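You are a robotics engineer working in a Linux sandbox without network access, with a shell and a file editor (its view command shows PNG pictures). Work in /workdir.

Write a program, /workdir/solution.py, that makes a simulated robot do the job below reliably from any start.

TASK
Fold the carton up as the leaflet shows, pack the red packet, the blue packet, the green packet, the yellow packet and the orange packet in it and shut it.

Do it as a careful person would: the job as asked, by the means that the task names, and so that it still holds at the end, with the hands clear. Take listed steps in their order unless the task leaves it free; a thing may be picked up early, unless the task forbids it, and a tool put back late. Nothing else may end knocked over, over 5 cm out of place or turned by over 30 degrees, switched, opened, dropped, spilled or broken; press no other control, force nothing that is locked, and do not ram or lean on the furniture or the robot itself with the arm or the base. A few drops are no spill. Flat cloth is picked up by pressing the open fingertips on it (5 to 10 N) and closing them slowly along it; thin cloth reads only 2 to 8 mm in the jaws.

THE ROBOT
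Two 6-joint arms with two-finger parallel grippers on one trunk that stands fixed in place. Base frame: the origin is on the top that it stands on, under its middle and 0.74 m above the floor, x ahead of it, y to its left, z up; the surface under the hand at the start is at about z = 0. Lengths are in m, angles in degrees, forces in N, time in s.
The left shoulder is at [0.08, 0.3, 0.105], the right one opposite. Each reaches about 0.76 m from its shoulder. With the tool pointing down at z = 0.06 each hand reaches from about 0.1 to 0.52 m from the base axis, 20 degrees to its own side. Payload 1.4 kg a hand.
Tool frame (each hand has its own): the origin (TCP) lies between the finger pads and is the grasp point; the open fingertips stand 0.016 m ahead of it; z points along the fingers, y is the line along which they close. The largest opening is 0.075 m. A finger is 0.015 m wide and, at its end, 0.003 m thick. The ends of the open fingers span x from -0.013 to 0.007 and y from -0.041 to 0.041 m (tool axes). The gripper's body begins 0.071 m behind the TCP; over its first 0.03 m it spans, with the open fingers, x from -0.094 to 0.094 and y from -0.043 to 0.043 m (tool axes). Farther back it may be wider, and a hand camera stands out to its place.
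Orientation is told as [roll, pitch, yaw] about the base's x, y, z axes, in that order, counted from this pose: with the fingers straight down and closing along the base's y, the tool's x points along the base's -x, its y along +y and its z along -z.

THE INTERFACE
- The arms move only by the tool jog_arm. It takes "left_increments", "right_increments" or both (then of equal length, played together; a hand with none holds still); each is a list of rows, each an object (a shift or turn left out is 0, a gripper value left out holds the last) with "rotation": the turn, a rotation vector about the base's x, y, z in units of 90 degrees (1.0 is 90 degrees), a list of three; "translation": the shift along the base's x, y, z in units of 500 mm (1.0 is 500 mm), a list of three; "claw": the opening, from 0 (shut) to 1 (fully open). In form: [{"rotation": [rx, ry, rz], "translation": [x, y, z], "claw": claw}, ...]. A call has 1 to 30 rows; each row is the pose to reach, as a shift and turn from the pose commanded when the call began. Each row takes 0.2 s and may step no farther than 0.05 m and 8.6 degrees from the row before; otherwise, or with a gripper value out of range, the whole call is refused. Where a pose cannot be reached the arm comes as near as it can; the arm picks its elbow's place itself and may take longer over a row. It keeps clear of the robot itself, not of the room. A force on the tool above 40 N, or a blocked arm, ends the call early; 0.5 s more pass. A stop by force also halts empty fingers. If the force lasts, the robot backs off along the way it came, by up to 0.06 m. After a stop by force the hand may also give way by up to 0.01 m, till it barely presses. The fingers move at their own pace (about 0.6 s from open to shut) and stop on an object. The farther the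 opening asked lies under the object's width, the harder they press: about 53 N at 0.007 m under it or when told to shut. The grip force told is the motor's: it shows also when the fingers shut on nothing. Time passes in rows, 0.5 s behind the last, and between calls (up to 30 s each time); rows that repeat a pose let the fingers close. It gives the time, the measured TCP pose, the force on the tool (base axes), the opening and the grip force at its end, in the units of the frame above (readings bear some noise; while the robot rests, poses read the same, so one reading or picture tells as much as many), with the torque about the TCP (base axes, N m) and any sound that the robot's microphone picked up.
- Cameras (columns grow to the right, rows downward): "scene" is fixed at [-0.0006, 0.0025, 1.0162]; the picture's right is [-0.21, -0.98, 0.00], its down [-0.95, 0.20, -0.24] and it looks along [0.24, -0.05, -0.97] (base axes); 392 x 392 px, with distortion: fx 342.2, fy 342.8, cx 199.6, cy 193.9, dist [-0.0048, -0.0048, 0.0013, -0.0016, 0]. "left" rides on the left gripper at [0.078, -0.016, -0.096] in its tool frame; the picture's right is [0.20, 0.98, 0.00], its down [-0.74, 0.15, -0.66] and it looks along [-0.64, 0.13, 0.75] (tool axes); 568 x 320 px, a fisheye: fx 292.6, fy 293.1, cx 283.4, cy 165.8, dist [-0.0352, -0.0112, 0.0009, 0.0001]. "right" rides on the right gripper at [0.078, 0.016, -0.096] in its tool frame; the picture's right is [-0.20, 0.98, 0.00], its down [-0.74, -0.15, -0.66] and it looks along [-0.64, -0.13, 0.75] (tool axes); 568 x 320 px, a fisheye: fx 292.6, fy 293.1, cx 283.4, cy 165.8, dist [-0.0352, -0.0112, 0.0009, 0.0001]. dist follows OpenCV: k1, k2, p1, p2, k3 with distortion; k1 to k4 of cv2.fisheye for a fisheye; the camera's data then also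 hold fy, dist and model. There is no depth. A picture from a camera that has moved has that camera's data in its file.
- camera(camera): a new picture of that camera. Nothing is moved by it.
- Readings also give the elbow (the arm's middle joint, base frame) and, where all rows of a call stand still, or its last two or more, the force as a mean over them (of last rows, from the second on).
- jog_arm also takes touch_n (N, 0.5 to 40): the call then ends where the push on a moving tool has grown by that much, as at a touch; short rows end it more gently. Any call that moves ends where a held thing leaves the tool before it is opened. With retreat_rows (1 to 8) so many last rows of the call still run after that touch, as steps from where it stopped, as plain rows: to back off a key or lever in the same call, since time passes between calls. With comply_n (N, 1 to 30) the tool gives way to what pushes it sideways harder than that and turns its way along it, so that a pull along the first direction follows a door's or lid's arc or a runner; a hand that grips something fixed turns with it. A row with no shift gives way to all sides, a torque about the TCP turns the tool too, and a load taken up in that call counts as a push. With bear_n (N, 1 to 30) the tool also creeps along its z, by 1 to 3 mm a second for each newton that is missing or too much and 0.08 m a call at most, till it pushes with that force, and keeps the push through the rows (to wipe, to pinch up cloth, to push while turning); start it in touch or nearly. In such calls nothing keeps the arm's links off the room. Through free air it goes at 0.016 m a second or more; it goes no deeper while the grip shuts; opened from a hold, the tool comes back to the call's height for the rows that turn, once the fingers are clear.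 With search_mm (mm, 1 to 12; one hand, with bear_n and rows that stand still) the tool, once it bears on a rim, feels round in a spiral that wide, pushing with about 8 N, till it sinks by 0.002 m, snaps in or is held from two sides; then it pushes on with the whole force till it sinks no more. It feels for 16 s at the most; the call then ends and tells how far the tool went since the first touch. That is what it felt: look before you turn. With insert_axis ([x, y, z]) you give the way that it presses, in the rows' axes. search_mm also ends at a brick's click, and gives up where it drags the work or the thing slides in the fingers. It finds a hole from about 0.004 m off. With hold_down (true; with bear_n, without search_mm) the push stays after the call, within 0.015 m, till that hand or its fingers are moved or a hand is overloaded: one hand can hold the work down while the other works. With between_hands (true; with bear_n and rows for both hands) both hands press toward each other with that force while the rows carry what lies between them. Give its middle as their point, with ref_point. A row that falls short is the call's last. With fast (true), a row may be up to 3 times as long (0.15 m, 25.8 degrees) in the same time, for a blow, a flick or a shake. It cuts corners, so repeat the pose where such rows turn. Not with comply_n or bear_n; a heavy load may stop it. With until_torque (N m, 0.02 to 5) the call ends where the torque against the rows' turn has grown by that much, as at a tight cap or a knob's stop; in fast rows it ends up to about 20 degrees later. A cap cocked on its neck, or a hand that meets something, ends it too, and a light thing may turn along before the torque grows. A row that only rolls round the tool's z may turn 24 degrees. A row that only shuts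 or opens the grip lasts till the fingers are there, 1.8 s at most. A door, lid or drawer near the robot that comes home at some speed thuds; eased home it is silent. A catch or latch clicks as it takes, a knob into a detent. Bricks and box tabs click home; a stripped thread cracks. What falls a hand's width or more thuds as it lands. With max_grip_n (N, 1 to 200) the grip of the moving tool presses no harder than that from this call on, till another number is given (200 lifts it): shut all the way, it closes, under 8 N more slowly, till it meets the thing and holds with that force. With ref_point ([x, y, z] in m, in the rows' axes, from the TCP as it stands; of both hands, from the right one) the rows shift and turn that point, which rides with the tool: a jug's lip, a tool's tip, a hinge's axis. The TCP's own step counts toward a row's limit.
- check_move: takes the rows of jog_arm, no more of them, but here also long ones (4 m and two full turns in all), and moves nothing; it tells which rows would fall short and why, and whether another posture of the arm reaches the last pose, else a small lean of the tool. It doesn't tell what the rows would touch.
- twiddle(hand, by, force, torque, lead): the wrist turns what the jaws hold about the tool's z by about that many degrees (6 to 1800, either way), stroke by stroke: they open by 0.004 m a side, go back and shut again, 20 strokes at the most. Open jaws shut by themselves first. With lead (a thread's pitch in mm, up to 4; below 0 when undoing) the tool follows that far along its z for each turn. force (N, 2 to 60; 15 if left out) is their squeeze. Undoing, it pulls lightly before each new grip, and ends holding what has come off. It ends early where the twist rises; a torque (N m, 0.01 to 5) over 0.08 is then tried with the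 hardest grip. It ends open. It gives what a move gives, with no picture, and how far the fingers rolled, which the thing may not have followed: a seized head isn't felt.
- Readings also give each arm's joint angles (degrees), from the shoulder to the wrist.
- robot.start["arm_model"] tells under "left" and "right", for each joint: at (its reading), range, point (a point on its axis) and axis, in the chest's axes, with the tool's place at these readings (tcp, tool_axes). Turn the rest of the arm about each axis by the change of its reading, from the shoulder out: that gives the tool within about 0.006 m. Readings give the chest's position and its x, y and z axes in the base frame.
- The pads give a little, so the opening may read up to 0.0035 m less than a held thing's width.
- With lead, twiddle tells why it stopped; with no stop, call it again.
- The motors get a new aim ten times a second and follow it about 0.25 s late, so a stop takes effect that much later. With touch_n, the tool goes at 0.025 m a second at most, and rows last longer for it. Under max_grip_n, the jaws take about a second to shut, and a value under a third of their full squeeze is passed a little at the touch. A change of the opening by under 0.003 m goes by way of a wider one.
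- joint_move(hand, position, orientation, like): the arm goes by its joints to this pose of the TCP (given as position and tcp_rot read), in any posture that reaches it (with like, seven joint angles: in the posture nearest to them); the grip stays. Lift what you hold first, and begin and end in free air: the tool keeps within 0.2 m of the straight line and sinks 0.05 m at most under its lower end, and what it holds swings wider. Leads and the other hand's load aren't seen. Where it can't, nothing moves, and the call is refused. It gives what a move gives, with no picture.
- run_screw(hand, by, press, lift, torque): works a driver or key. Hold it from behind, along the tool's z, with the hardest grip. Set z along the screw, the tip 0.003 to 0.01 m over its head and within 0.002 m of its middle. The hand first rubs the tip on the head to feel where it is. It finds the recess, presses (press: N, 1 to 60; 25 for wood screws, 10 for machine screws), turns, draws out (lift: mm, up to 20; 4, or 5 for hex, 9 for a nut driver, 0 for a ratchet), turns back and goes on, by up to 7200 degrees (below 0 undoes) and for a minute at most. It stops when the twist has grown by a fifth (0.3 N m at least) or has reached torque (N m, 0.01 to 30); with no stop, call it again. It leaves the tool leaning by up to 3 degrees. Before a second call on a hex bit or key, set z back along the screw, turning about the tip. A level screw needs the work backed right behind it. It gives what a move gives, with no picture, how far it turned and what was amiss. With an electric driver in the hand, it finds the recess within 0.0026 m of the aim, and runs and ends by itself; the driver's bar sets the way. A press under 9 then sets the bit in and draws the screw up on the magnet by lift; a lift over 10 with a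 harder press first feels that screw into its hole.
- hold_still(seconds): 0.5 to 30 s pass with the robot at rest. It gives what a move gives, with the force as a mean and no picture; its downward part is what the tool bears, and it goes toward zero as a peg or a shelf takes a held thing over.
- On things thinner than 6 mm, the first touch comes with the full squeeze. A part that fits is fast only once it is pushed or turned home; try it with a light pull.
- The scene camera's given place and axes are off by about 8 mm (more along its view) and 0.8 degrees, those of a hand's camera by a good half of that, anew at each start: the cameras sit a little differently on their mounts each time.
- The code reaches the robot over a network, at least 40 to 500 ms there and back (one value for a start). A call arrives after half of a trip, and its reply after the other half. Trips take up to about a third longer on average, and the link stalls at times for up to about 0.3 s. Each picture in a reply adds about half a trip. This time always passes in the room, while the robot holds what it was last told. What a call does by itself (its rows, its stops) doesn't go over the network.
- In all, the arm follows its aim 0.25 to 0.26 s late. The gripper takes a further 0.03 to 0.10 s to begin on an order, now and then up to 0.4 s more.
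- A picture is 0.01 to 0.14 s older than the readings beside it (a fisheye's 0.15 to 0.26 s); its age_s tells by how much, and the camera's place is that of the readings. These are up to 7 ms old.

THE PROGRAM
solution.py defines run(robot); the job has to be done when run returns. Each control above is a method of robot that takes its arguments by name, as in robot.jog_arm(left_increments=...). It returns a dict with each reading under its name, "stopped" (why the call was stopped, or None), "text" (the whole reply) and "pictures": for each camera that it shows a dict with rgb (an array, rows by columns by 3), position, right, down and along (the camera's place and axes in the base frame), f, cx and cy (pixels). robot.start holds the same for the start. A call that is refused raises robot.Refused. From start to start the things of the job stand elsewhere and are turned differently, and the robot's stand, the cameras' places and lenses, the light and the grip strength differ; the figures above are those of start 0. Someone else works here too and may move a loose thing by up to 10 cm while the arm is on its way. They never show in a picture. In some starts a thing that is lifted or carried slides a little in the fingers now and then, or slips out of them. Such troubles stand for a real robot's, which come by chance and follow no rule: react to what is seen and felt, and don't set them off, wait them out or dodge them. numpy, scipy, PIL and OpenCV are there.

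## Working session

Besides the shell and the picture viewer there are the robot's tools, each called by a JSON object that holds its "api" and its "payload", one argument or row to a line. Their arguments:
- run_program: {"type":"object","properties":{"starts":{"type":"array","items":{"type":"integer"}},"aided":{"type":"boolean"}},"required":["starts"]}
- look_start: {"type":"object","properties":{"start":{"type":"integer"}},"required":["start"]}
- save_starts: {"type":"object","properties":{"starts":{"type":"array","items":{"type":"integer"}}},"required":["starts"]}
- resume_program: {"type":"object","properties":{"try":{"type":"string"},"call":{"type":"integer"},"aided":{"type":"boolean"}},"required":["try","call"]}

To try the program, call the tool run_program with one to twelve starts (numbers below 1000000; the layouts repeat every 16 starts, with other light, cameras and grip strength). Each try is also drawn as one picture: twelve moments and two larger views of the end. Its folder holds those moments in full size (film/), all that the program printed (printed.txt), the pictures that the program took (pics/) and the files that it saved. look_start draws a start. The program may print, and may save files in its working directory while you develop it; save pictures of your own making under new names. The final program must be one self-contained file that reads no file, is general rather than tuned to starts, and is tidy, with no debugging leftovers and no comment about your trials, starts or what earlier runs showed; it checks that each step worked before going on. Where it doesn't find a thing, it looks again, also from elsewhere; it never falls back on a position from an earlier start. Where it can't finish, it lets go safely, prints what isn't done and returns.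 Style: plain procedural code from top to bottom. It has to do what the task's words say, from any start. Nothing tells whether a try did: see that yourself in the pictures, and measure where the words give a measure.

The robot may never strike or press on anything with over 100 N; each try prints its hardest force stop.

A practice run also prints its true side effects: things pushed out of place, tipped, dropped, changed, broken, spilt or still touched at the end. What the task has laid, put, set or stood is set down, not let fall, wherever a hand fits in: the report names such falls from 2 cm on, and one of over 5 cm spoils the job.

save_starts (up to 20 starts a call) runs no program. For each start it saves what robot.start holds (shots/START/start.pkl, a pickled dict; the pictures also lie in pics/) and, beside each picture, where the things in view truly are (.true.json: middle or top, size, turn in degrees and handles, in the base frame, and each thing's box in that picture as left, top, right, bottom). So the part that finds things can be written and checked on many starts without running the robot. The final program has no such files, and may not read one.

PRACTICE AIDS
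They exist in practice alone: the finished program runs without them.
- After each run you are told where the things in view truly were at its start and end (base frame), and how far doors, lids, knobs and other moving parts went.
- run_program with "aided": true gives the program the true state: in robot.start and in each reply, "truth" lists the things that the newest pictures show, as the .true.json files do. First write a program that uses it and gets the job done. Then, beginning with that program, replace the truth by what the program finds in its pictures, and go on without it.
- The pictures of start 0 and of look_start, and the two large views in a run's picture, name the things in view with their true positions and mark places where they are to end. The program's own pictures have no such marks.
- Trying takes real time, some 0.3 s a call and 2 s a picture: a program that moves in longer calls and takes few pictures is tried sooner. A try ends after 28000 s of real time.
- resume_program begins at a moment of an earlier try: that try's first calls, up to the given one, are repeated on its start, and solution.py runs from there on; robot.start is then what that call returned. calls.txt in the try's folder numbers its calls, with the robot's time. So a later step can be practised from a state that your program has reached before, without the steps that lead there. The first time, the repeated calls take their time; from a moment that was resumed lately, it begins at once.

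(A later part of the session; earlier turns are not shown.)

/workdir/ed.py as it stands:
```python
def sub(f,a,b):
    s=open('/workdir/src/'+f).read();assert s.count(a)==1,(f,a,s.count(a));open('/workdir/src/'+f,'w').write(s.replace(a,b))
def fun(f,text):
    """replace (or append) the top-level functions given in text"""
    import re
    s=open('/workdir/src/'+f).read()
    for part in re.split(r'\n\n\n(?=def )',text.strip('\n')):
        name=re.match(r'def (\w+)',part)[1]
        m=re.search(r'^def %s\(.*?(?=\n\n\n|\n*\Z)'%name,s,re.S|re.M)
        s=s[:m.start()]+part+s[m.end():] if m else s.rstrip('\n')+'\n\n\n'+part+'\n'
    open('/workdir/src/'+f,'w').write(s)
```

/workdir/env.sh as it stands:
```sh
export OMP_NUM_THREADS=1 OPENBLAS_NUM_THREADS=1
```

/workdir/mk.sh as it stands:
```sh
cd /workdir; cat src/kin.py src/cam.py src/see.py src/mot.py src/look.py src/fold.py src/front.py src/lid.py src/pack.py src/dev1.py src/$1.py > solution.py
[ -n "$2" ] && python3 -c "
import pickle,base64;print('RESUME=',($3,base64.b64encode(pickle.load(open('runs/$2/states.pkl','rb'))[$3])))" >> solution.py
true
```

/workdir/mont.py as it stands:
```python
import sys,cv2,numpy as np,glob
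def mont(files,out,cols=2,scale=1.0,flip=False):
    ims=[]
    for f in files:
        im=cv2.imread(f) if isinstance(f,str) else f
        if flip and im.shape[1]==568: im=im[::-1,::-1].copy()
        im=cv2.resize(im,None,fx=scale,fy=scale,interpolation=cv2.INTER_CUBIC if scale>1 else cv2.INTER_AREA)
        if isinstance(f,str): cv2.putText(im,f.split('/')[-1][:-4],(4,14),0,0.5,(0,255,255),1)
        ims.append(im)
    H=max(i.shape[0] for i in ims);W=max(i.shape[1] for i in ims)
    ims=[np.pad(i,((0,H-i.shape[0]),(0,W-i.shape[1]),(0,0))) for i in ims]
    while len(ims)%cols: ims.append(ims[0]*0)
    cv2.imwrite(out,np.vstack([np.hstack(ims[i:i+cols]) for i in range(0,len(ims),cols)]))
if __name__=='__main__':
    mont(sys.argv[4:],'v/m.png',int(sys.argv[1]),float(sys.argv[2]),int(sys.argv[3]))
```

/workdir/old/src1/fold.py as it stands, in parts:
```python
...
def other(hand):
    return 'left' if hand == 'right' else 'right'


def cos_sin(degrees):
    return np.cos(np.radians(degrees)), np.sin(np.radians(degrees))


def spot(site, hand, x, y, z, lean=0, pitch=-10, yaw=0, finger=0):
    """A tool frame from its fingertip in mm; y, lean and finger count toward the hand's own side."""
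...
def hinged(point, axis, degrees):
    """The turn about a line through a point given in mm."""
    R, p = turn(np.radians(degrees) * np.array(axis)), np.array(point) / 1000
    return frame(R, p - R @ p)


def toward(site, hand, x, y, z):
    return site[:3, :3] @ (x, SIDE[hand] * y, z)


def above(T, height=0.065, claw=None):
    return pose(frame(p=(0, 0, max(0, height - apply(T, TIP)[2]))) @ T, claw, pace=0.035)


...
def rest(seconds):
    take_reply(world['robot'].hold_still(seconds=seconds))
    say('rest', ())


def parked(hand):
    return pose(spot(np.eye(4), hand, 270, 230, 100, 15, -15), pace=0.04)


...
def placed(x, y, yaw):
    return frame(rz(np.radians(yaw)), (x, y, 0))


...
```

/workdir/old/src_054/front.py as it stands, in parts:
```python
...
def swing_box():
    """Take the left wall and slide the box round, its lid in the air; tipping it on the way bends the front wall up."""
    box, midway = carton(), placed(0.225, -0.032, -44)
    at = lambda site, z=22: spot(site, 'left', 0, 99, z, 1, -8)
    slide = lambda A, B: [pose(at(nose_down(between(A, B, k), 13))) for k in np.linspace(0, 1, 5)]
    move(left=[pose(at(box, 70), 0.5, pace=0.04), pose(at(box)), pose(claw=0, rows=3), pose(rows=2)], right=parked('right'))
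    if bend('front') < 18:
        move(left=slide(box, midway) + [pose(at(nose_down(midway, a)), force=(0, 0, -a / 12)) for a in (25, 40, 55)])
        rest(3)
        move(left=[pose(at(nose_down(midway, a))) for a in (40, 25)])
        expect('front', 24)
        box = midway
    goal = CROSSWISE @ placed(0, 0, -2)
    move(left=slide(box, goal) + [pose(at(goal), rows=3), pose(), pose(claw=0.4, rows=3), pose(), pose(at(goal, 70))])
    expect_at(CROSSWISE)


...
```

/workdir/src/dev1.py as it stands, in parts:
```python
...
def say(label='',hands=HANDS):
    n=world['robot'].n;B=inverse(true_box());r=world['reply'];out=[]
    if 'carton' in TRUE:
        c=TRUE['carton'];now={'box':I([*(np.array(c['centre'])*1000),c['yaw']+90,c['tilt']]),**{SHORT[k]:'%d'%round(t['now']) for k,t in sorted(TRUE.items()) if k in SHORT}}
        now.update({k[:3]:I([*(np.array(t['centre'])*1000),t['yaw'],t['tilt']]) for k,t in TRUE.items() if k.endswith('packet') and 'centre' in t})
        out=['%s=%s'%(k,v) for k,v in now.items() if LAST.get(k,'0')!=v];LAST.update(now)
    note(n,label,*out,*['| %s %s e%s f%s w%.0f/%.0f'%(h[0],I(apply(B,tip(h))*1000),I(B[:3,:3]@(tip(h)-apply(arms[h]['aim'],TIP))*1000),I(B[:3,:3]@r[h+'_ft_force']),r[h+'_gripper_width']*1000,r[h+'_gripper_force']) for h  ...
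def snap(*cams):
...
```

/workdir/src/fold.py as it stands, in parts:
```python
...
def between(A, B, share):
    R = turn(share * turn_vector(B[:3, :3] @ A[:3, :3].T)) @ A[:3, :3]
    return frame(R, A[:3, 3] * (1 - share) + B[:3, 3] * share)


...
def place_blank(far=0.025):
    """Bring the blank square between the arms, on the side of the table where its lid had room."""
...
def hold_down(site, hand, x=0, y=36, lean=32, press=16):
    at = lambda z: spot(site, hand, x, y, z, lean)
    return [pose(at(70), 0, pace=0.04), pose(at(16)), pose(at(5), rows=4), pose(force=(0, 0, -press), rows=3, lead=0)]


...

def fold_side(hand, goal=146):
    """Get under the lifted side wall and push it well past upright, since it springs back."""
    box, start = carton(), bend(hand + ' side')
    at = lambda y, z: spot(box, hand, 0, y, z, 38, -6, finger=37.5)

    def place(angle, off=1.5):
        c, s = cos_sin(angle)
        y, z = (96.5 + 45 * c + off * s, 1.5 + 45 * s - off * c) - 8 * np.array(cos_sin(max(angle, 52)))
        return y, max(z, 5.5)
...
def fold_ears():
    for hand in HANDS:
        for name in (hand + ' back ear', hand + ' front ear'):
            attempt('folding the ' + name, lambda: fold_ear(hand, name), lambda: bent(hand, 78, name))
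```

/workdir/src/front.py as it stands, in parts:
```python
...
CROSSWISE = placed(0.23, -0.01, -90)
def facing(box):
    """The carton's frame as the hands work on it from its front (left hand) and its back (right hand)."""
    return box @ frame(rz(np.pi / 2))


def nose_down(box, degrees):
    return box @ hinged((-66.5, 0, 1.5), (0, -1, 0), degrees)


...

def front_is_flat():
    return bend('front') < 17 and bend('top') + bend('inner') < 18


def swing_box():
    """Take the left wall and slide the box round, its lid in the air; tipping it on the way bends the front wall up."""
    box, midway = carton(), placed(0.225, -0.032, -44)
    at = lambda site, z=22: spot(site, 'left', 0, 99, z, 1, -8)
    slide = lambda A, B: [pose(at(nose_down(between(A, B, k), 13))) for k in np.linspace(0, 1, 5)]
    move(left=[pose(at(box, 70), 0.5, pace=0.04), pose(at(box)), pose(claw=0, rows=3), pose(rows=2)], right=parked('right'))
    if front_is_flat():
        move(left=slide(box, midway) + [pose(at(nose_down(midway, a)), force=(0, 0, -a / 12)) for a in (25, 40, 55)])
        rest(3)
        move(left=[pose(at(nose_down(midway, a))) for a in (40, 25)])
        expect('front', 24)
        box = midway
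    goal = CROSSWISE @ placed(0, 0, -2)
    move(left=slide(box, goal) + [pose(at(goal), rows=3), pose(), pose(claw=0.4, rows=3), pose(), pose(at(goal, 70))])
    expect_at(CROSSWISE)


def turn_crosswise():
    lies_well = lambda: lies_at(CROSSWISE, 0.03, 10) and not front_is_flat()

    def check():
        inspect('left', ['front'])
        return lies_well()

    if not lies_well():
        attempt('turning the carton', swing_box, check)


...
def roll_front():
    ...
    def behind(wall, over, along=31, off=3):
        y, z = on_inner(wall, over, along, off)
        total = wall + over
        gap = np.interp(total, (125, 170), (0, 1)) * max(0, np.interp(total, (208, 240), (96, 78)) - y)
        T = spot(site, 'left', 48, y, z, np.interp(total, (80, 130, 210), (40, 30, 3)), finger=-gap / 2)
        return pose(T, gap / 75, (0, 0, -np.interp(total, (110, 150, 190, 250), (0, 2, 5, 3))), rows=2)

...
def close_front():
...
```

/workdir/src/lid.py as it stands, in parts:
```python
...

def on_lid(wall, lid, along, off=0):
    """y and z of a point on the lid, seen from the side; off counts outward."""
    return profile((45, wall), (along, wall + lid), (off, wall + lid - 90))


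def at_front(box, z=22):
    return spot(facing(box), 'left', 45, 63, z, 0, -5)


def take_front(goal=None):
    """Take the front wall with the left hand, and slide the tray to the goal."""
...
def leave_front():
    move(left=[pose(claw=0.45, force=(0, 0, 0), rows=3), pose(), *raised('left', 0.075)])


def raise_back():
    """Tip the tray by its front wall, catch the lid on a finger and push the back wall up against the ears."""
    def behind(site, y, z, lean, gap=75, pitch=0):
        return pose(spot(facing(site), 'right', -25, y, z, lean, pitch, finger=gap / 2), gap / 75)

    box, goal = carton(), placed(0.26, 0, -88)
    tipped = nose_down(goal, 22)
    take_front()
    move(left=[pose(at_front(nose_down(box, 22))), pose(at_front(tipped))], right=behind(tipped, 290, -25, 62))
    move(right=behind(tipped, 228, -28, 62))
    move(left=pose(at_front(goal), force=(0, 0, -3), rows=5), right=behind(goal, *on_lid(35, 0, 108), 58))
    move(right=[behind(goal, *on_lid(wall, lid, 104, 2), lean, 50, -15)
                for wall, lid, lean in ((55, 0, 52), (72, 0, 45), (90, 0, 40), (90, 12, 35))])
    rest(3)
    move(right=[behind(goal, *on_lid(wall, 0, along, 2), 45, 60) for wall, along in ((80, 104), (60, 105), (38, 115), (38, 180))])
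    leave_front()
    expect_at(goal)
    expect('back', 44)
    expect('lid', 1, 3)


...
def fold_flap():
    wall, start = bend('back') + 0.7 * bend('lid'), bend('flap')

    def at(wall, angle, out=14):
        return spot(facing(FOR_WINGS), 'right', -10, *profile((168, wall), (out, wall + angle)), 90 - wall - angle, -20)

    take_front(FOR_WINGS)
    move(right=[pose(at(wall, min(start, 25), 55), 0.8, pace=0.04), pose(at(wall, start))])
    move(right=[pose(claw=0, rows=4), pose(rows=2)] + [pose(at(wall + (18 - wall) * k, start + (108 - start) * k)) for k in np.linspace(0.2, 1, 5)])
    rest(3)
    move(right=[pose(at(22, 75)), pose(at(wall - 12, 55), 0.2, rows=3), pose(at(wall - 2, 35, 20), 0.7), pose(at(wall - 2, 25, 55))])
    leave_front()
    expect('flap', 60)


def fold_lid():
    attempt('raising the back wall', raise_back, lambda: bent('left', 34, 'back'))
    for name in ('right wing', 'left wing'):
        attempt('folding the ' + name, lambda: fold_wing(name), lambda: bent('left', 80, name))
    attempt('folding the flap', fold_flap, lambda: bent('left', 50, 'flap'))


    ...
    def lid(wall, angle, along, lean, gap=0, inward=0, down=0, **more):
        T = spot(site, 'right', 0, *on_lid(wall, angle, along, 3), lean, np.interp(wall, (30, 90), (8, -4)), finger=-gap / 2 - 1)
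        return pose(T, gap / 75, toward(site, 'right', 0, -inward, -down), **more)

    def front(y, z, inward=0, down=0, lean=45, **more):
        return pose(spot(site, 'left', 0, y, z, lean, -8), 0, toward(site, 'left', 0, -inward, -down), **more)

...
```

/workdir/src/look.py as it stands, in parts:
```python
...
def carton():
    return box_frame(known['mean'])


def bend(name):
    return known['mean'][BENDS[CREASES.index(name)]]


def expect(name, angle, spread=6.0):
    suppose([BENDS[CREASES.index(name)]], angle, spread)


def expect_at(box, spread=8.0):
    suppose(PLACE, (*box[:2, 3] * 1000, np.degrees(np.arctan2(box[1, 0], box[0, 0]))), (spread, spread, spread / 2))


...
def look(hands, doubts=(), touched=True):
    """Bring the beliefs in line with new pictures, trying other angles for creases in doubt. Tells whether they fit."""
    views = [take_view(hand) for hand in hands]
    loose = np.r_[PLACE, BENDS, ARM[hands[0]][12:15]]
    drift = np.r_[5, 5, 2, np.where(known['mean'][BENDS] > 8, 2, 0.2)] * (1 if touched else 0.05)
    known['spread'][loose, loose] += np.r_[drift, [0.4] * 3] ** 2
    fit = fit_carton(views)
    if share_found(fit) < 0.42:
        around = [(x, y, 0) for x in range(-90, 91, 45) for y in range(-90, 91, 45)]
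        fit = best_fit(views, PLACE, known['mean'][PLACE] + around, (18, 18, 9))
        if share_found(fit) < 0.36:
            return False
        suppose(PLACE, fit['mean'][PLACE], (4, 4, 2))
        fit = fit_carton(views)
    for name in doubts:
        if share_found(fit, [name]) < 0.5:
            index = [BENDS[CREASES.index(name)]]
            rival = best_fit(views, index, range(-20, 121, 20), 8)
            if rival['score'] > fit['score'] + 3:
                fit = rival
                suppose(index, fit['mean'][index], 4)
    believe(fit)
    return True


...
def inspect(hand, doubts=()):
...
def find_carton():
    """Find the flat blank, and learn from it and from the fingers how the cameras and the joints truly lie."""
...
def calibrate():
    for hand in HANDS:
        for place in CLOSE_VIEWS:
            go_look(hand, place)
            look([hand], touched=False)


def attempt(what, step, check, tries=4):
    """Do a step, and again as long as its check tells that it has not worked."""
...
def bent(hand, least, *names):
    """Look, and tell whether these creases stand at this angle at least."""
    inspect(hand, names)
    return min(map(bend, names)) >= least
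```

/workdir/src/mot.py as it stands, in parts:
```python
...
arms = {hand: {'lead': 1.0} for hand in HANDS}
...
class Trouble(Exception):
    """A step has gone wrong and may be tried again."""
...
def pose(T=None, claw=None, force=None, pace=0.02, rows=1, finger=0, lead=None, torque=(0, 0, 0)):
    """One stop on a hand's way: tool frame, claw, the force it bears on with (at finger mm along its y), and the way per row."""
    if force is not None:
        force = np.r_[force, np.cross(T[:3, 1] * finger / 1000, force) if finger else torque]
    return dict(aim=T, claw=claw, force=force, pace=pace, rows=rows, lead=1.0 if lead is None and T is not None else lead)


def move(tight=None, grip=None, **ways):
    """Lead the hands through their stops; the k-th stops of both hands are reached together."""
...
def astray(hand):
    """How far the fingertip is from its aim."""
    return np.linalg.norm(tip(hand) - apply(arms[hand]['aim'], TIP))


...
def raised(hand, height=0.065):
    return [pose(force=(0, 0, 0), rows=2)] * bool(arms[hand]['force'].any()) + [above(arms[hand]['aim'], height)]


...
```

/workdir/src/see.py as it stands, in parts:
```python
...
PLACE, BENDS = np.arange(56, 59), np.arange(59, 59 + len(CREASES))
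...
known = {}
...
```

{"api": "resume_program", "payload": {
  "try": "055_start12",
  "call": 138,
  "aided": true
}}

```text
start 12: the program ran to its end; ended at 451 s after 21 calls; force stops 0; side effects: none; picture: runs/057_start12/film.png
truly, at the start (base frame, m): carton middle [0.163, 0.011, 0.002], turned -101.0 degrees; red packet middle [0.307, 0.41, 0.019], turned -23.0 degrees; blue packet middle [0.231, 0.383, 0.018], turned -23.0 degrees; green packet middle [0.264, 0.309, 0.019], turned -23.0 degrees; yellow packet middle [0.248, -0.343, 0.018], turned 118.0 degrees; orange packet middle [0.299, -0.27, 0.018], turned 118.0 degrees; right order board middle [0.273, -0.306, 0.005], turned 28.0 degrees; left order board middle [0.258, 0.371, 0.005], turned -113.0 degrees; carton right lid wing middle [0.317, -0.128, 0.002], turned to 0.0 degrees (shut 90.0, open 0.0); carton left lid wing middle [0.356, 0.085, 0.002], turned to 0.0 degrees (shut 90.0, open 0.0); carton left back ear middle [0.272, 0.111, 0.002], turned to 0.0 degrees (shut 90.0, open 0.0); carton right back ear middle [0.229, -0.122, 0.002], turned to 0.0 degrees (shut 90.0, open 0.0); carton lid flap middle [0.412, -0.035, 0.002], turned to 0.0 degrees (shut 90.0, open 0.0); carton left side middle [0.185, 0.128, 0.002], turned to 0.0 degrees (shut 90.0, open 0.0); carton leaflet middle [0.562, -0.045, 0.133], turned -100.0 degrees; carton lid middle [0.334, -0.021, 0.002], turned to -0.0 degrees (shut 90.0, open 0.0)
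truly, at the end (base frame, m): carton middle [0.241, 0.008, 0.004], turned 178.0 degrees; red packet middle [0.307, 0.41, 0.019], turned -23.0 degrees; carton inside top [0.241, 0.007, 0.006], turned 178.0 degrees; blue packet middle [0.231, 0.383, 0.018], turned -23.0 degrees; green packet middle [0.264, 0.309, 0.019], turned -23.0 degrees; yellow packet middle [0.248, -0.343, 0.018], turned 118.0 degrees; orange packet middle [0.298, -0.275, 0.018], turned 121.0 degrees; carton wall top middle [0.243, 0.073, 0.047], turned to 81.0 degrees (shut 90.0, open 0.0); carton left front ear middle [0.311, 0.07, 0.025], turned to 89.6 degrees (shut 90.0, open 0.0); carton inner wall middle [0.243, 0.069, 0.026], turned to 98.0 degrees (shut 90.0, open 0.0); carton front wall middle [0.243, 0.076, 0.024], turned to 89.4 degrees (shut 90.0, open 0.0); carton left side middle [0.338, 0.006, 0.027], turned to 88.8 degrees (shut 90.0, open 0.0); carton right front ear middle [0.174, 0.075, 0.025], turned to 89.6 degrees (shut 90.0, open 0.0); carton left back ear middle [0.31, -0.057, 0.029], turned to 87.8 degrees (shut 90.0, open 0.0); carton lid flap middle [0.232, -0.243, 0.029], turned to 0.3 degrees (shut 90.0, open 0.0); carton right side middle [0.144, 0.012, 0.027], turned to 88.8 degrees (shut 90.0, open 0.0)
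truly, parts that move: carton right lid wing turns from 90 (shut) to 0 (open) degrees: 0 at the start, 0 to 0 on the way, 0 at the end; carton left lid wing turns from 90 (shut) to 0 (open) degrees: 0 at the start, 0 to 0 on the way, 0 at the end; carton left back ear turns from 90 (shut) to 0 (open) degrees: 0 at the start, 0 to 88.4 on the way, 87.8 at the end; carton right back ear turns from 90 (shut) to 0 (open) degrees: 0 at the start, 0 to 88.9 on the way, 88.9 at the end; carton lid flap turns from 90 (shut) to 0 (open) degrees: 0 at the start, 0 to 0.3 on the way, 0.3 at the end; carton left side turns from 90 (shut) to 0 (open) degrees: 0 at the start, 0 to 90 on the way, 88.8 at the end; carton lid turns from 90 (shut) to 0 (open) degrees: -0 at the start, -0 to 4.5 on the way, 4.5 at the end; carton inner wall turns from 90 (shut) to 0 (open) degrees: 1.4 at the start, 1.4 to 110.1 on the way, 98 at the end
```

```bash
cd /workdir; sed 's/ ora=[^ ]*//' runs/057*/notes.txt | cut -c1-150
```

```text
143 move box=243,-5,1,268,0 B=6 F=19 I=1 LB=88 LF=87 LS=84 L=4 RB=89 RF=87 RS=78 T=40 red=307,410,19,-23,0 blu=231,383,18,-23,0 gre=264,309,19,-23,0 y
144 move box=243,-6,1,268,0 F=70 I=6 T=70 | l -62,40,63 e-5,-1,-1 f-4,-2,0 w23/0
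145 move F=81 I=9 LF=89 RS=80 T=72 | l -59,40,53 e1,-1,1 f-4,-2,2 w53/0
146 move F=88 I=10 LF=95 LS=86 RS=85 T=77 | l -56,39,45 e6,-1,3 f-3,-2,3 w64/1
147 move F=90 LF=97 LS=89 RS=91 T=87 | l -54,39,39 e8,-1,2 f-2,-3,3 w64/1
148 move F=91 I=11 LS=90 RS=92 T=88 | l -54,39,39 e10,-1,6 f-3,-3,6 w64/1
149 move F=87 I=13 LF=92 T=91 | l -51,40,39 e11,0,12 f-4,-4,9 w51/0
150 move I=17 LF=91 LS=89 T=89 | l -47,40,38 e13,0,17 f-1,1,20 w39/14
151 rest I=18
152 move box=243,-3,2,269,0 F=89 I=49 LF=90 LS=90 RF=90 RS=90 T=97 | l -52,41,24 e2,0,4 f-4,-2,5 w26/4 | r 281,23,161 e0,1,1 f-2,1,-2 w0/45
153 move box=243,-8,4,268,2 F=91 I=90 LF=92 LS=89 RF=92 RS=89 T=76 | l -58,40,28 e6,0,9 f4,2,5 w17/19
   ! 154 jog_arm stopped in row 6 (left hand): the held thing left the tool
157 move box=244,-8,5,269,3 F=90 I=110 LF=90 LS=88 RF=90 RS=88 T=70 | l -62,42,26 e3,2,2 f3,1,4 w9/36
   ! 158 jog_arm heard: click, click
158 move box=244,-8,2,269,0 F=91 I=100 LS=89 RS=89 T=81 | l -62,38,22 e4,-2,0 f-5,-3,16 w12/37
159 move box=241,8,4,268,2 F=89 I=98 | l -51,44,79 e0,1,-1 f1,0,-2 w75/0
```

```bash
cd /workdir && . ./env.sh && python3 - <<'E'
from ed import *
fun('fold.py','''
def lift_side(hand, goal, press, lift):
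    """Press a finger square against the side wall's edge and carry it up, so that it stays a little open."""
    box, start = carton(), bend(hand + ' side')

    def arc(angle, press, lift=0, out=0, rows=3):
        c, s = cos_sin(angle)
        T = spot(box, hand, 0, 96.5 + (45 + out) * c, 0.5 + (45 + out) * s, 5 - 0.3 * angle, 0, finger=37.5)
        return pose(T, 1, toward(box, hand, 0, -press * c, lift - 0.7 * press * s), rows=rows)

    def backing(press):
        return pose(force=toward(box, hand, 0, 0.4 * press, -20))

    beside = arc(0, 0, out=8)['aim']
    holder = backing(0) if arms[other(hand)]['force'].any() else hold_down(box, other(hand), press=20)
    move(**{other(hand): holder, hand: [above(beside, 0.06, 1), above(beside, 0.014), arc(0, 0, -6, 6, 4), pose()]})
    move(**{other(hand): backing(press), hand: [arc(0, press, -6, rows=5), pose(),
                                               *(arc(angle, press, min(lift, angle / 5)) for angle in range(0, goal + 1, 4))]})
    rest(2)
    expect(hand + ' side', max(start, 0.5 * goal - 6))
    if astray(hand) > 0.02:
        raise Trouble('the edge slipped off the finger')
    move(**{other(hand): backing(0), hand: [arc(0.7 * goal, press / 2), arc(0.5 * goal, 0), arc(0.5 * goal, 0, out=14)]})


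def raise_side(hand):
    name = hand + ' side'

    def step():
        place_blank()
        if bend(name) < 4:
            lift_side(hand, 24, 18, 2.5)
        if bend(name) < 13:
            lift_side(hand, 48, 11, 3.5)
        fold_side(hand)

    attempt(f'raising the {name} wall', step, lambda: bent(hand, 80, name), 6)
''')
sub('fold.py',"goal=146","goal=151")
sub('front.py',"(0, 2, 5, 3)","(0, 2, 7, 4)")
fun('front.py','''
def swing_box():
    """Take the left wall and slide the box round; tipping it back and forth on the way lifts both its ends off the table."""
    box, midway = carton(), placed(0.225, -0.032, -44)
    at = lambda site, z=22, pitch=-8: spot(site, 'left', 0, 99, z, 1, pitch)
    slide = lambda A, B: [pose(at(nose_down(between(A, B, k), 6))) for k in np.linspace(0, 1, 5)]
    shut = [pose(claw=0, rows=3), pose(rows=2)]
    if bend('back') < 12:
        move(left=[pose(at(box, 70, -45), 0.5, pace=0.04), pose(at(box, 22, -45)), *shut], right=parked('right'))
        move(left=[pose(at(box @ hinged((66.6, 0, 1.5), (0, 1, 0), a), 22, -45), force=(0, 0, -a / 12)) for a in (15, 30, 45)])
        rest(3)
        move(left=[pose(at(box, 22, -45)), pose(claw=0.3, rows=3), pose(at(box)), *shut])
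        expect('back', 18)
    else:
        move(left=[pose(at(box, 70), 0.5, pace=0.04), pose(at(box)), *shut], right=parked('right'))
    if front_is_flat():
        move(left=slide(box, midway) + [pose(at(nose_down(midway, a)), force=(0, 0, -a / 12)) for a in (25, 40, 55)])
        rest(3)
        move(left=[pose(at(nose_down(midway, a))) for a in (40, 25)])
        expect('front', 24)
        box = midway
    goal = CROSSWISE @ placed(0, 0, -2)
    move(left=slide(box, goal) + [pose(at(goal), rows=3), pose(), pose(claw=0.4, rows=3), pose(), pose(at(goal, 70))])
    expect_at(CROSSWISE)
''')
fun('lid.py','''
def raise_back():
    """Hold the tray by its front wall, get a finger under the lid and push the back wall up against the ears."""
    def behind(wall, lid, along, lean, gap, pitch=0):
        return pose(spot(facing(goal), 'right', -25, *on_lid(wall, lid, along, 2), lean, pitch, finger=gap / 2), gap / 75)

    goal, start = placed(0.26, 0, -88), bend('back')
    take_front(goal)
    move(right=[behind(start - 5, 0, 195, 50, 75), behind(start - 4, 0, 145, 55, 75), behind(start + 8, 0, 122, 58, 75)])
    move(right=[behind(wall, lid, 104, lean, 50, -15) for wall, lid, lean in ((55, 0, 52), (72, 0, 45), (90, 0, 40), (90, 12, 35))])
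    rest(3)
    move(right=[behind(wall, 0, along, 45, 60) for wall, along in ((80, 104), (60, 105), (38, 115), (38, 180))])
    leave_front()
    expect('back', 44)
    expect('lid', 1, 3)
''')
sub('lid.py',"    expect('flap', 60)","    expect('back', 27)\n    expect('flap', 60)")
E
for y in -.03 .03; do MUTE='tip:base' python3 local.py "swing_box()" "dict(lay=7,box=(.183,$y,0),fold=dict(LS=86,RS=86,LF=88,RF=88,LB=88,RB=88),mu=.7,noise=.15,seed=1)" 'swing' '((250,25),)' | cut -c1-140| head -30; done; for s in 3 7 9 12; do grep -E "fold_ear|swing|fold_side" runs/055_start$s/notes.txt | grep -oE "[LR]S=[0-9]+" | tr '\n' ' '; echo; done
```

```text
   ! 2 jog_arm NEAR 6 l_cam25 pole1
LS=101 LS=143 LS=83 RS=102 RS=142 RS=83 LS=81 LS=82 RS=82 RS=81 RS=80 LS=90 LS=88 LS=84 
LS=100 LS=143 LS=84 RS=101 RS=143 RS=84 LS=83 LS=82 LS=81 RS=82 RS=81 RS=80 RS=82 LS=89 LS=87 LS=85 
LS=100 LS=142 LS=83 RS=102 RS=143 RS=84 LS=84 LS=81 LS=82 LS=84 RS=85 RS=83 RS=81 RS=83 LS=89 LS=88 LS=84 
LS=101 LS=142 LS=84 LS=81 LS=83 RS=83 RS=78 RS=81 RS=78 LS=89 LS=87 LS=84 Traceback (most recent call last):
  File "/workdir/local.py", line 29, in <module>
    t=time.time();R=trial(sys.argv[1],eval(sys.argv[2]),*sys.argv[3:4],*map(eval,sys.argv[4:5]));print('%.0f s in %.0f s'%(R.d.time,time.time()-t))
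                    ~~~~~^^^^^^^^^^^^^^^^^^^^^^^^^^^^^^^^^^^^^^^^^^^^^^^^^^^^^^^^^^^^^^^^^^^^^^^
  File "/workdir/local.py", line 24, in trial
    try: G['run'](R)
         ~~~~~~~~^^^
  File "dev1", line 56, in run
  File "<string>", line 2, in main
  File "front", line 32, in swing_box
  File "dev1", line 40, in move
  File "/workdir/local.py", line 9, in say2
    say(label,*a)
    ~~~^^^^^^^^^^
  File "dev1", line 32, in say
KeyError: 'left_gripper_force'
Traceback (most recent call last):
  File "/workdir/local.py", line 29, in <module>
    t=time.time();R=trial(sys.argv[1],eval(sys.argv[2]),*sys.argv[3:4],*map(eval,sys.argv[4:5]));print('%.0f s in %.0f s'%(R.d.time,time.time()-t))
                    ~~~~~^^^^^^^^^^^^^^^^^^^^^^^^^^^^^^^^^^^^^^^^^^^^^^^^^^^^^^^^^^^^^^^^^^^^^^^
  File "/workdir/local.py", line 24, in trial
    try: G['run'](R)
         ~~~~~~~~^^^
  File "dev1", line 56, in run
  File "<string>", line 2, in main
  File "front", line 32, in swing_box
  File "dev1", line 40, in move
  File "/workdir/local.py", line 9, in say2
    say(label,*a)
    ~~~^^^^^^^^^^
  File "dev1", line 32, in say
KeyError: 'left_gripper_force'
```

```bash
cd /workdir && . ./env.sh && sed -i "s/r\[h+'_gripper_force'\]/r.get(h+'_gripper_force',0)/" src/dev1.py; for y in -.035 .03; do MUTE='tip:base' python3 local.py "swing_box()" "dict(lay=7,box=(.183,$y,0),fold=dict(LS=86,RS=86,LF=88,RF=88,LB=88,RB=88),mu=.7,noise=.15,seed=1)" 'swing' '((250,25),)' | sed 's/ red=.* |/ |/' | cut -c1-140| head -24; done
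```

```text
   ! 2 jog_arm NEAR 2 l_cam25 pole1
2 swing_box box=183,-34,1,0,0 LB=88 LF=88 LS=89 RB=88 RF=88 RS=86 | l 0,97,23 e0,0,1 f2,2,8 w3/0 | r 78,-251,161 e1,0,1 f5,-4,9 w75/0
      l_tip:LS 9 l_fin:LS 9 l_cam:pole1 11
   ! 3 jog_arm NEAR 7 l_cam25 pole1
3 swing_box box=223,-34,40,0,23 B=12 F=-8 LS=90 L=10 P=2 | l -2,97,59 e5,0,-4 f-11,9,-3 w3/0
      l_tip:LS 31 l_fin:LS 35 l_cam:pole1 6
4 rest box=221,-32,40,0,21 B=10 L=8
      l_tip:LS 15 l_fin:LS 18
   ! 5 jog_arm NEAR 2 l_cam25 pole1
5 swing_box box=196,-34,3,-1,2 B=2 F=-4 LS=89 L=0 P=0 | l -16,97,24 e0,0,2 f-8,9,-2 w3/0
      l_tip:LS 15 l_fin:LS 18
   ! 6 jog_arm NEAR 25 l_cam25 l_base11
6 swing_box box=210,-14,58,-43,49 B=-1 F=42 I=3 LF=87 LS=88 L=-1 RF=87 T=5 | l -24,97,60 e-4,0,-8 f11,2,6 w3/0
      l_tip:LS 15 l_fin:LS 18
7 rest box=207,-11,53,-44,48 F=45 I=1 LS=89 T=2
      l_tip:LS 10 l_fin:LS 10
8 swing_box box=231,-34,29,-44,20 B=-2 F=20 I=0 LF=88 LS=86 RF=88 T=0 | l -22,96,48 e-1,0,0 f-11,-1,-3 w3/0
      l_tip:LS 15 l_fin:LS 14
9 swing_box box=235,-26,1,-92,0 B=0 L=0 | l -16,94,70 e0,0,0 f-1,1,-6 w30/0
      l_tip:LS 15 l_fin:LS 18
32 s in 8 s
2 swing_box box=184,30,2,0,0 LB=88 LF=88 LS=89 RB=88 RF=88 RS=86 | l -1,98,23 e1,-1,1 f2,3,8 w3/0 | r 77,-315,161 e1,0,1 f5,-4,9 w75/0
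      l_tip:LS 10 l_fin:LS 9
3 swing_box box=185,16,23,-6,10 B=4 F=-45 I=20 LS=86 L=4 P=1 T=9 | l -13,98,45 e-32,-17,-18 f-25,-3,-20 w2/0
      l_tip:LS 22 l_fin:LS 30
4 rest box=224,36,26,0,3 B=-1 F=-16 I=5 LS=87 L=-1 P=0 T=1
      l_tip:LS 74 l_fin:LS 29
5 swing_box box=207,30,3,-1,2 B=1 F=-6 I=4 LS=89 L=0 T=0 | l -27,97,23 e0,-1,1 f-8,7,-2 w3/0
      l_tip:LS 65 l_fin:LS 27
   ! 6 jog_arm NEAR 25 l_cam25 l_base11
6 swing_box box=214,-17,66,-44,49 B=-2 F=32 I=10 LF=87 L=-1 RF=87 T=7 | l -32,96,59 e-5,0,-9 f11,2,6 w3/0
      l_tip:LS 14 l_fin:LS 16
7 rest box=213,-11,59,-44,47 B=-1 F=37 I=7 LS=90 T=4
      l_tip:LS 17 l_fin:LS 22
8 swing_box box=236,-40,31,-44,19 B=-2 F=17 I=4 LF=88 LS=85 RF=88 T=0 | l -31,96,47 e-3,-1,-1 f-11,-1,-3 w3/0
      l_tip:LS 14 l_fin:LS 17
9 swing_box box=232,-37,1,-92,0 B=0 F=14 LS=86 L=0 | l -27,96,70 e0,0,0 f-1,1,-6 w30/0
      l_tip:LS 33 l_fin:LS 29
32 s in 11 s
```

```bash
cd /workdir && . ./env.sh && python3 - <<'E'
from ed import *
s=open('src/lid.py').read()
i=s.index('def on_lid');j=s.index('def at_front');on_lid=s[i:j];open('src/lid.py','w').write(s[:i]+s[j:])
sub('front.py',"def front_is_flat",on_lid+'''def under_lid(box, wall, along, lean=55, gap=75, pitch=0, lid=0):
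    """The right hand with its lower finger on the outside of the lid."""
    return pose(spot(facing(box), 'right', -25, *on_lid(wall, lid, along, 2), lean, pitch, finger=gap / 2), gap / 75)


def front_is_flat''')
fun('front.py','''
def swing_box():
    """Take the left wall and slide the box round; on the way, bend both its ends so that they stay off the table."""
    box, midway, goal = carton(), placed(0.225, -0.032, -44), CROSSWISE @ placed(0, 0, -2)
    at = lambda site, z=22: spot(site, 'left', 0, 99, z, 1, -8)
    slide = lambda A, B: [pose(at(nose_down(between(A, B, k), 13))) for k in np.linspace(0, 1, 5)]
    move(left=[pose(at(box, 70), 0.5, pace=0.04), pose(at(box)), pose(claw=0, rows=3), pose(rows=2)], right=parked('right'))
    if front_is_flat():
        move(left=slide(box, midway) + [pose(at(nose_down(midway, a)), force=(0, 0, -a / 12)) for a in (25, 40, 55)])
        rest(3)
        move(left=[pose(at(nose_down(midway, a))) for a in (40, 25)])
        expect('front', 24)
        box = midway
    expect_at(CROSSWISE)
    if bend('back') < 12:
        move(left=slide(box, goal), right=[pose()] * 3 + [under_lid(nose_down(goal, 13), -5, 200, 60)])
        move(right=under_lid(nose_down(goal, 13), -5, 140, 62))
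        move(left=pose(at(goal), force=(0, 0, -8), rows=4), right=[under_lid(goal, 28, 120), under_lid(goal, 46, 108)])
        rest(3)
        move(right=[under_lid(goal, 28, 120), under_lid(goal, 14, 140), under_lid(goal, 13, 200)])
        expect('back', 20)
    else:
        move(left=slide(box, goal))
    move(left=[pose(at(goal), rows=3), pose(claw=0.4, rows=3), pose(), pose(at(goal, 70))], right=raised('right', 0.1))
''')
fun('lid.py','''
def raise_back():
    """Hold the tray by its front wall, get a finger under the lid and push the back wall up against the ears."""
    goal, start = placed(0.26, 0, -88), bend('back')
    take_front(goal)
    move(right=[under_lid(goal, start + 8, 215), under_lid(goal, start - 6, 195), under_lid(goal, start - 5, 145)])
    move(right=[under_lid(goal, start + 8, 122, 58)] + [under_lid(goal, wall, 104, lean, 50, -15, lid) for wall, lean, lid in
                                                        ((55, 52, 0), (72, 45, 0), (90, 40, 0), (90, 35, 12))])
    rest(3)
    move(right=[under_lid(goal, wall, along, 45, 60) for wall, along in ((80, 104), (60, 105), (38, 115), (38, 180))])
    leave_front()
    expect('back', 44)
    expect('lid', 1, 3)
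''')
sub('front.py',"and not front_is_flat()","and not front_is_flat() and bend('back') >= 12")
sub('front.py',"inspect('left', ['front'])","inspect('left', ['front', 'back'])")
E
MUTE='tip:base' python3 local.py "close_front();raise_back()" "dict(lay=9,box=(.183,.03,0),fold=dict(LS=86,RS=86,LF=88,RF=88,LB=88,RB=88),mu=.7,noise=.15,seed=1)" 'swing|raise_back' '((170,20),)' | sed 's/ red=.* |/ |/' | grep -vE "^[0-9]+ (crease|roll|latch|rest)" | cut -c1-120| head -60
```

```text
2 swing_box box=184,31,1,0,0 LB=88 LF=88 LS=89 RB=88 RF=88 RS=86 | l -1,97,22 e1,0,0 f1,3,7 w2/0 | r 76,-316,161 e0,0,1 
      l_tip:LS 13
   ! 3 jog_arm PEAK 46 N
   ! 3 jog_arm NEAR 25 l_cam25 l_base11
3 swing_box box=199,4,26,-45,22 B=-2 F=20 LS=91 L=-1 T=1 | l -14,95,51 e-11,4,-16 f10,1,6 w2/0
      l_tip:LS 81 l_fin:LS 44
      l_tip:LS 56 l_fin:LS 23
5 swing_box box=218,-24,15,-44,5 B=3 F=1 I=-1 LS=84 L=2 T=-1 | l -6,97,49 e-2,-1,1 f-11,1,-1 w0/0
      l_tip:LS 73 l_fin:LS 29
   ! 6 jog_arm NEAR -29 r_cam25 r_up14
6 swing_box box=227,-12,10,-93,4 B=1 F=4 I=0 LS=85 L=1 T=0 | l -10,96,38 e0,-6,1 f-11,-12,-2 w2/0 | r 279,-17,91 e0,0,0 
      l_tip:LS 152 l_fin:LS 45
   ! 7 jog_arm NEAR -25 r_cam25 r_up14
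7 swing_box box=228,-15,10,-94,4 L=0 | r 218,-16,83 e0,0,-1 f-2,-11,-2 w75/0
      l_tip:LS 68 l_fin:LS 33
   ! 8 jog_arm PEAK 74 N
   ! 8 jog_arm NEAR -2 r_cam25 r_up14
8 swing_box box=238,-21,4,-93,2 B=10 LB=89 LS=90 | l -13,94,24 e0,4,2 f-8,-6,8 w0/0 | r 143,-31,141 e0,0,0 f6,0,-6 w75/0
      l_tip:LS 86
      l_tip:LS 77 l_fin:LS 8
   ! 10 jog_arm NEAR -25 r_cam25 r_up14
10 swing_box box=236,-24,4,-91,2 LS=90 | r 270,-36,86 e0,0,1 f9,7,1 w75/0
      l_tip:LS 132 l_fin:LS 25
   ! 11 jog_arm NEAR -20 r_cam25 r_up14
11 swing_box box=236,-23,10,-91,4 B=0 LW=0 LS=86 L=0 | l -12,94,70 e-1,1,0 f0,0,-6 w30/0 | r 274,-34,97 e3,2,-3 f-2,3,-8
      l_tip:LS 14 l_fin:LS 2
   ! 12 jog_arm NEAR -16 r_cam25 r_up14
13 swing_box box=238,-23,10,-91,4 B=1 LW=1 | l 1,96,21 e0,-1,-1 f0,1,6 w3/0 | r 262,27,160 e0,0,0 f4,2,-2 w75/0
      l_tip:LS 7 l_fin:LS 7
   ! 14 jog_arm NEAR 25 l_cam25 l_base11
14 swing_box box=197,2,57,-44,56 B=-1 F=56 LB=89 LW=0 LS=90 L=-1 RB=89 RF=87 T=1 | l -5,96,61 e-3,2,-6 f11,3,6 w3/0
      l_tip:LS 18 l_fin:LS 12
      l_tip:LS 12 l_fin:LS 10
16 swing_box box=218,-22,37,-44,27 B=-2 F=27 LB=88 LS=86 RB=88 RF=88 | l -5,96,48 e-2,0,-1 f-11,-1,-3 w3/0
      l_tip:LS 8 l_fin:LS 8
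   ! 17 jog_arm NEAR -29 r_cam25 r_up14
17 swing_box box=233,-6,25,-92,16 LS=85 | l -2,95,37 e0,-1,1 f-12,-12,-3 w3/0 | r 285,-28,91 e0,0,0 f-2,3,6 w75/0
      l_tip:LS 13 l_fin:LS 10
   ! 18 jog_arm NEAR -25 r_cam25 r_up14
18 swing_box box=233,-5,25,-92,15 | r 227,-28,83 e0,0,-1 f-3,-11,-2 w75/0
      l_tip:LS 7 l_fin:LS 7
   ! 19 jog_arm NEAR -2 r_cam25 r_up14
19 swing_box box=231,5,2,-93,1 B=24 LS=88 L=22 | l 2,95,8 e-12,-3,-14 f-17,-12,0 w3/0 | r 173,-25,136 e5,-2,-5 f9,-1,-5 
      l_tip:LS 17 l_fin:LS 17 r_tip:P 4 r_fin:P 2 r_tip:L 4
      l_tip:LS 13 l_fin:LS 10 r_tip:L 4 r_tip:P 4
   ! 21 jog_arm NEAR -25 r_cam25 r_up14
21 swing_box box=228,3,2,-92,0 B=9 LW=1 L=5 | r 297,-22,86 e0,0,1 f9,7,1 w75/0
      l_tip:LS 15 l_fin:LS 18 r_tip:L 2 r_tip:P 2 r_fin:P 3
   ! 22 jog_arm NEAR -20 r_cam25 r_up14
22 swing_box box=230,-1,3,-92,1 B=6 LW=0 LS=86 L=6 | l 7,102,70 e-2,2,0 f-1,1,-6 w30/0 | r 296,-23,97 e3,2,-3 f-2,3,-8 w
      l_tip:LS 7 l_fin:LS 7
   ! 23 jog_arm NEAR -16 r_cam25 r_up14
24 swing_box box=232,-1,3,-92,1 LS=88 | l 0,96,22 e1,-1,0 f0,-1,6 w3/0 | r 283,38,160 e0,0,0 f4,2,-2 w75/0
      l_fin:LS 16 l_tip:LS 15
   ! 25 jog_arm NEAR -29 r_cam25 r_up14
25 swing_box box=229,-3,15,-91,10 B=4 L=5 | l -2,96,33 e-4,-4,-3 f-11,-9,-3 w3/0 | r 287,-29,91 e0,0,0 f-2,3,6 w75/0
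      l_tip:LS 14 l_fin:LS 17
   ! 26 jog_arm NEAR -25 r_cam25 r_up14
26 swing_box box=229,-3,14,-91,10 LS=87 | r 228,-28,83 e0,0,-1 f-3,-11,-2 w75/0
      l_tip:LS 12 l_fin:LS 10
```

```bash
cd /workdir && . ./env.sh && python3 - <<'E'
from ed import *
import re
old=lambda f,n:re.search(r'^def %s\(.*?(?=\n\n\n|\n*\Z)'%n,open('old/src_054/'+f).read(),re.S|re.M)[0]
fun('front.py',old('front.py','swing_box').replace("if bend('front') < 18:","if front_is_flat():")+"\n    expect('back', 3, 4)\n    expect('lid', 2, 3)")
fun('lid.py',old('lid.py','raise_back'))
s=open('src/front.py').read();i=s.index('def on_lid');j=s.index('def front_is_flat');open('src/front.py','w').write(s[:i]+s[j:])
sub('lid.py',"def at_front",old('lid.py','on_lid')+"\n\n\ndef at_front")
sub('front.py'," and bend('back') >= 12","")
sub('front.py',"inspect('left', ['front', 'back'])","inspect('left', ['front'])")
sub('look.py',"np.where(known['mean'][BENDS] > 8, 2, 0.2)","np.where(known['mean'][BENDS] > 1, 2, 0.3)")
sub('lid.py',"bent('left', 50, 'flap')","bent('left', 50, 'flap', 'back')")
fun('look.py','''
def bent(hand, least, name, *doubts):
    """Look, and tell whether this crease stands at this angle at least."""
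    inspect(hand, (*doubts, name))
    return bend(name) >= least
''')
E
MUTE='tip:base' python3 local.py "raise_side('left');raise_side('right')" "dict(lay=7,box=(.183,-.02,0),mu=.7,noise=.15,seed=1)" | sed 's/ red=.* |/ |/' | grep -vE "NEAR|rest" | cut -c1-150| head -32; sh mk.sh e25
```

```text
2 lift_side box=183,-20,1,0,0 | l -4,113,3 e-3,3,0 f1,4,14 w75/0 | r -1,-37,5 e0,-1,0 f0,1,21 w0/0
      l_tip:table 15
   ! 3 jog_arm PEAK 39 N
3 lift_side box=183,-21,1,0,0 LS=28 | l -2,99,21 e-1,-2,4 f-6,27,3 w75/0 | r -1,-36,5 e0,-1,0 f0,-7,21 w0/0
      l_tip:table 32 l_tip:LS 16
      l_tip:LS 16
5 lift_side LS=10 | l -2,118,13 e-1,0,0 f6,-11,0 w75/0 | r -1,-35,5 e0,-1,0 f0,0,21 w0/0
      l_tip:LS 16
6 lift_side | l -3,116,3 e-2,4,0 f2,4,14 w75/0 | r -1,-35,5 e0,-1,0 f0,0,21 w0/0
      l_tip:table 19
8 lift_side LS=93 | l 4,59,25 e5,-32,-3 f-6,16,-3 w75/0 | r -1,-35,5 e0,0,0 f0,-4,21 w0/0
      l_tip:table 20 l_tip:LS 12
      l_tip:LS 3
PRINT raising the left side wall: the edge slipped off the finger
10 let_go LS=52 | l 4,59,86 e0,-1,1 f2,1,-6 w75/0
      l_tip:LS 2
11 let_go box=183,-23,1,0,0 | r -2,-34,85 e-1,0,0 f3,-2,-7 w15/0
13 fold_side | l 0,115,93 e0,0,0 f6,-5,5 w75/0 | r -1,-36,5 e0,-1,0 f0,0,17 w0/0
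14 fold_side | l 1,95,51 e1,0,1 f-6,9,-1 w75/0
15 fold_side LS=103 | l 0,60,65 e0,-5,3 f-6,12,-2 w75/0
      l_tip:LS 2
16 fold_side LB=-12 LF=-11 LS=145 | l 0,36,49 e1,1,6 f1,13,22 w75/0
      l_tip:LS 17
      l_tip:LS 19
18 fold_side LB=0 LF=0 LS=87 | l 0,58,89 e0,0,0 f-1,-4,-7 w75/0 | r -1,-36,64 e0,-1,-1 f3,-2,-8 w0/0
      l_tip:LS 19
20 lift_side | l -1,37,5 e0,2,0 f-1,1,22 w0/0 | r -3,-113,3 e-2,-2,0 f3,-3,14 w75/0
      r_tip:table 13
21 lift_side box=183,-22,1,0,0 RS=24 | l -1,36,5 e0,2,0 f-1,8,21 w0/0 | r -1,-100,18 e0,2,1 f-5,-26,1 w75/0
      r_tip:table 16 r_tip:RS 12
      r_tip:RS 15
23 lift_side RS=7 | l -1,35,5 e-1,2,0 f-1,1,21 w0/0 | r -1,-118,15 e0,1,1 f6,10,2 w75/0
```

```bash
cd /workdir && . ./env.sh && python3 - <<'E'
from ed import *
sub('fold.py',"""    if astray(hand) > 0.02:
        raise Trouble('the edge slipped off the finger')
""","")
sub('fold.py',"lift_side(hand, 48, 11, 3.5)","lift_side(hand, 48, 10, 3)")
sub('fold.py',"[arc(0.7 * goal, press / 2), arc(0.5 * goal, 0), arc(0.5 * goal, 0, out=14)]","[arc(0.8 * goal, press / 2), arc(0.6 * goal, 0), arc(0.6 * goal, 0, out=14)]")
E
cat > src/e25.py <<'E'
def main():
    find_carton();place_blank(.012);calibrate();raise_side('left');raise_side('right');fold_ears();close_front();fold_lid()
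E
sh mk.sh e25
```

```text
(no output)
```

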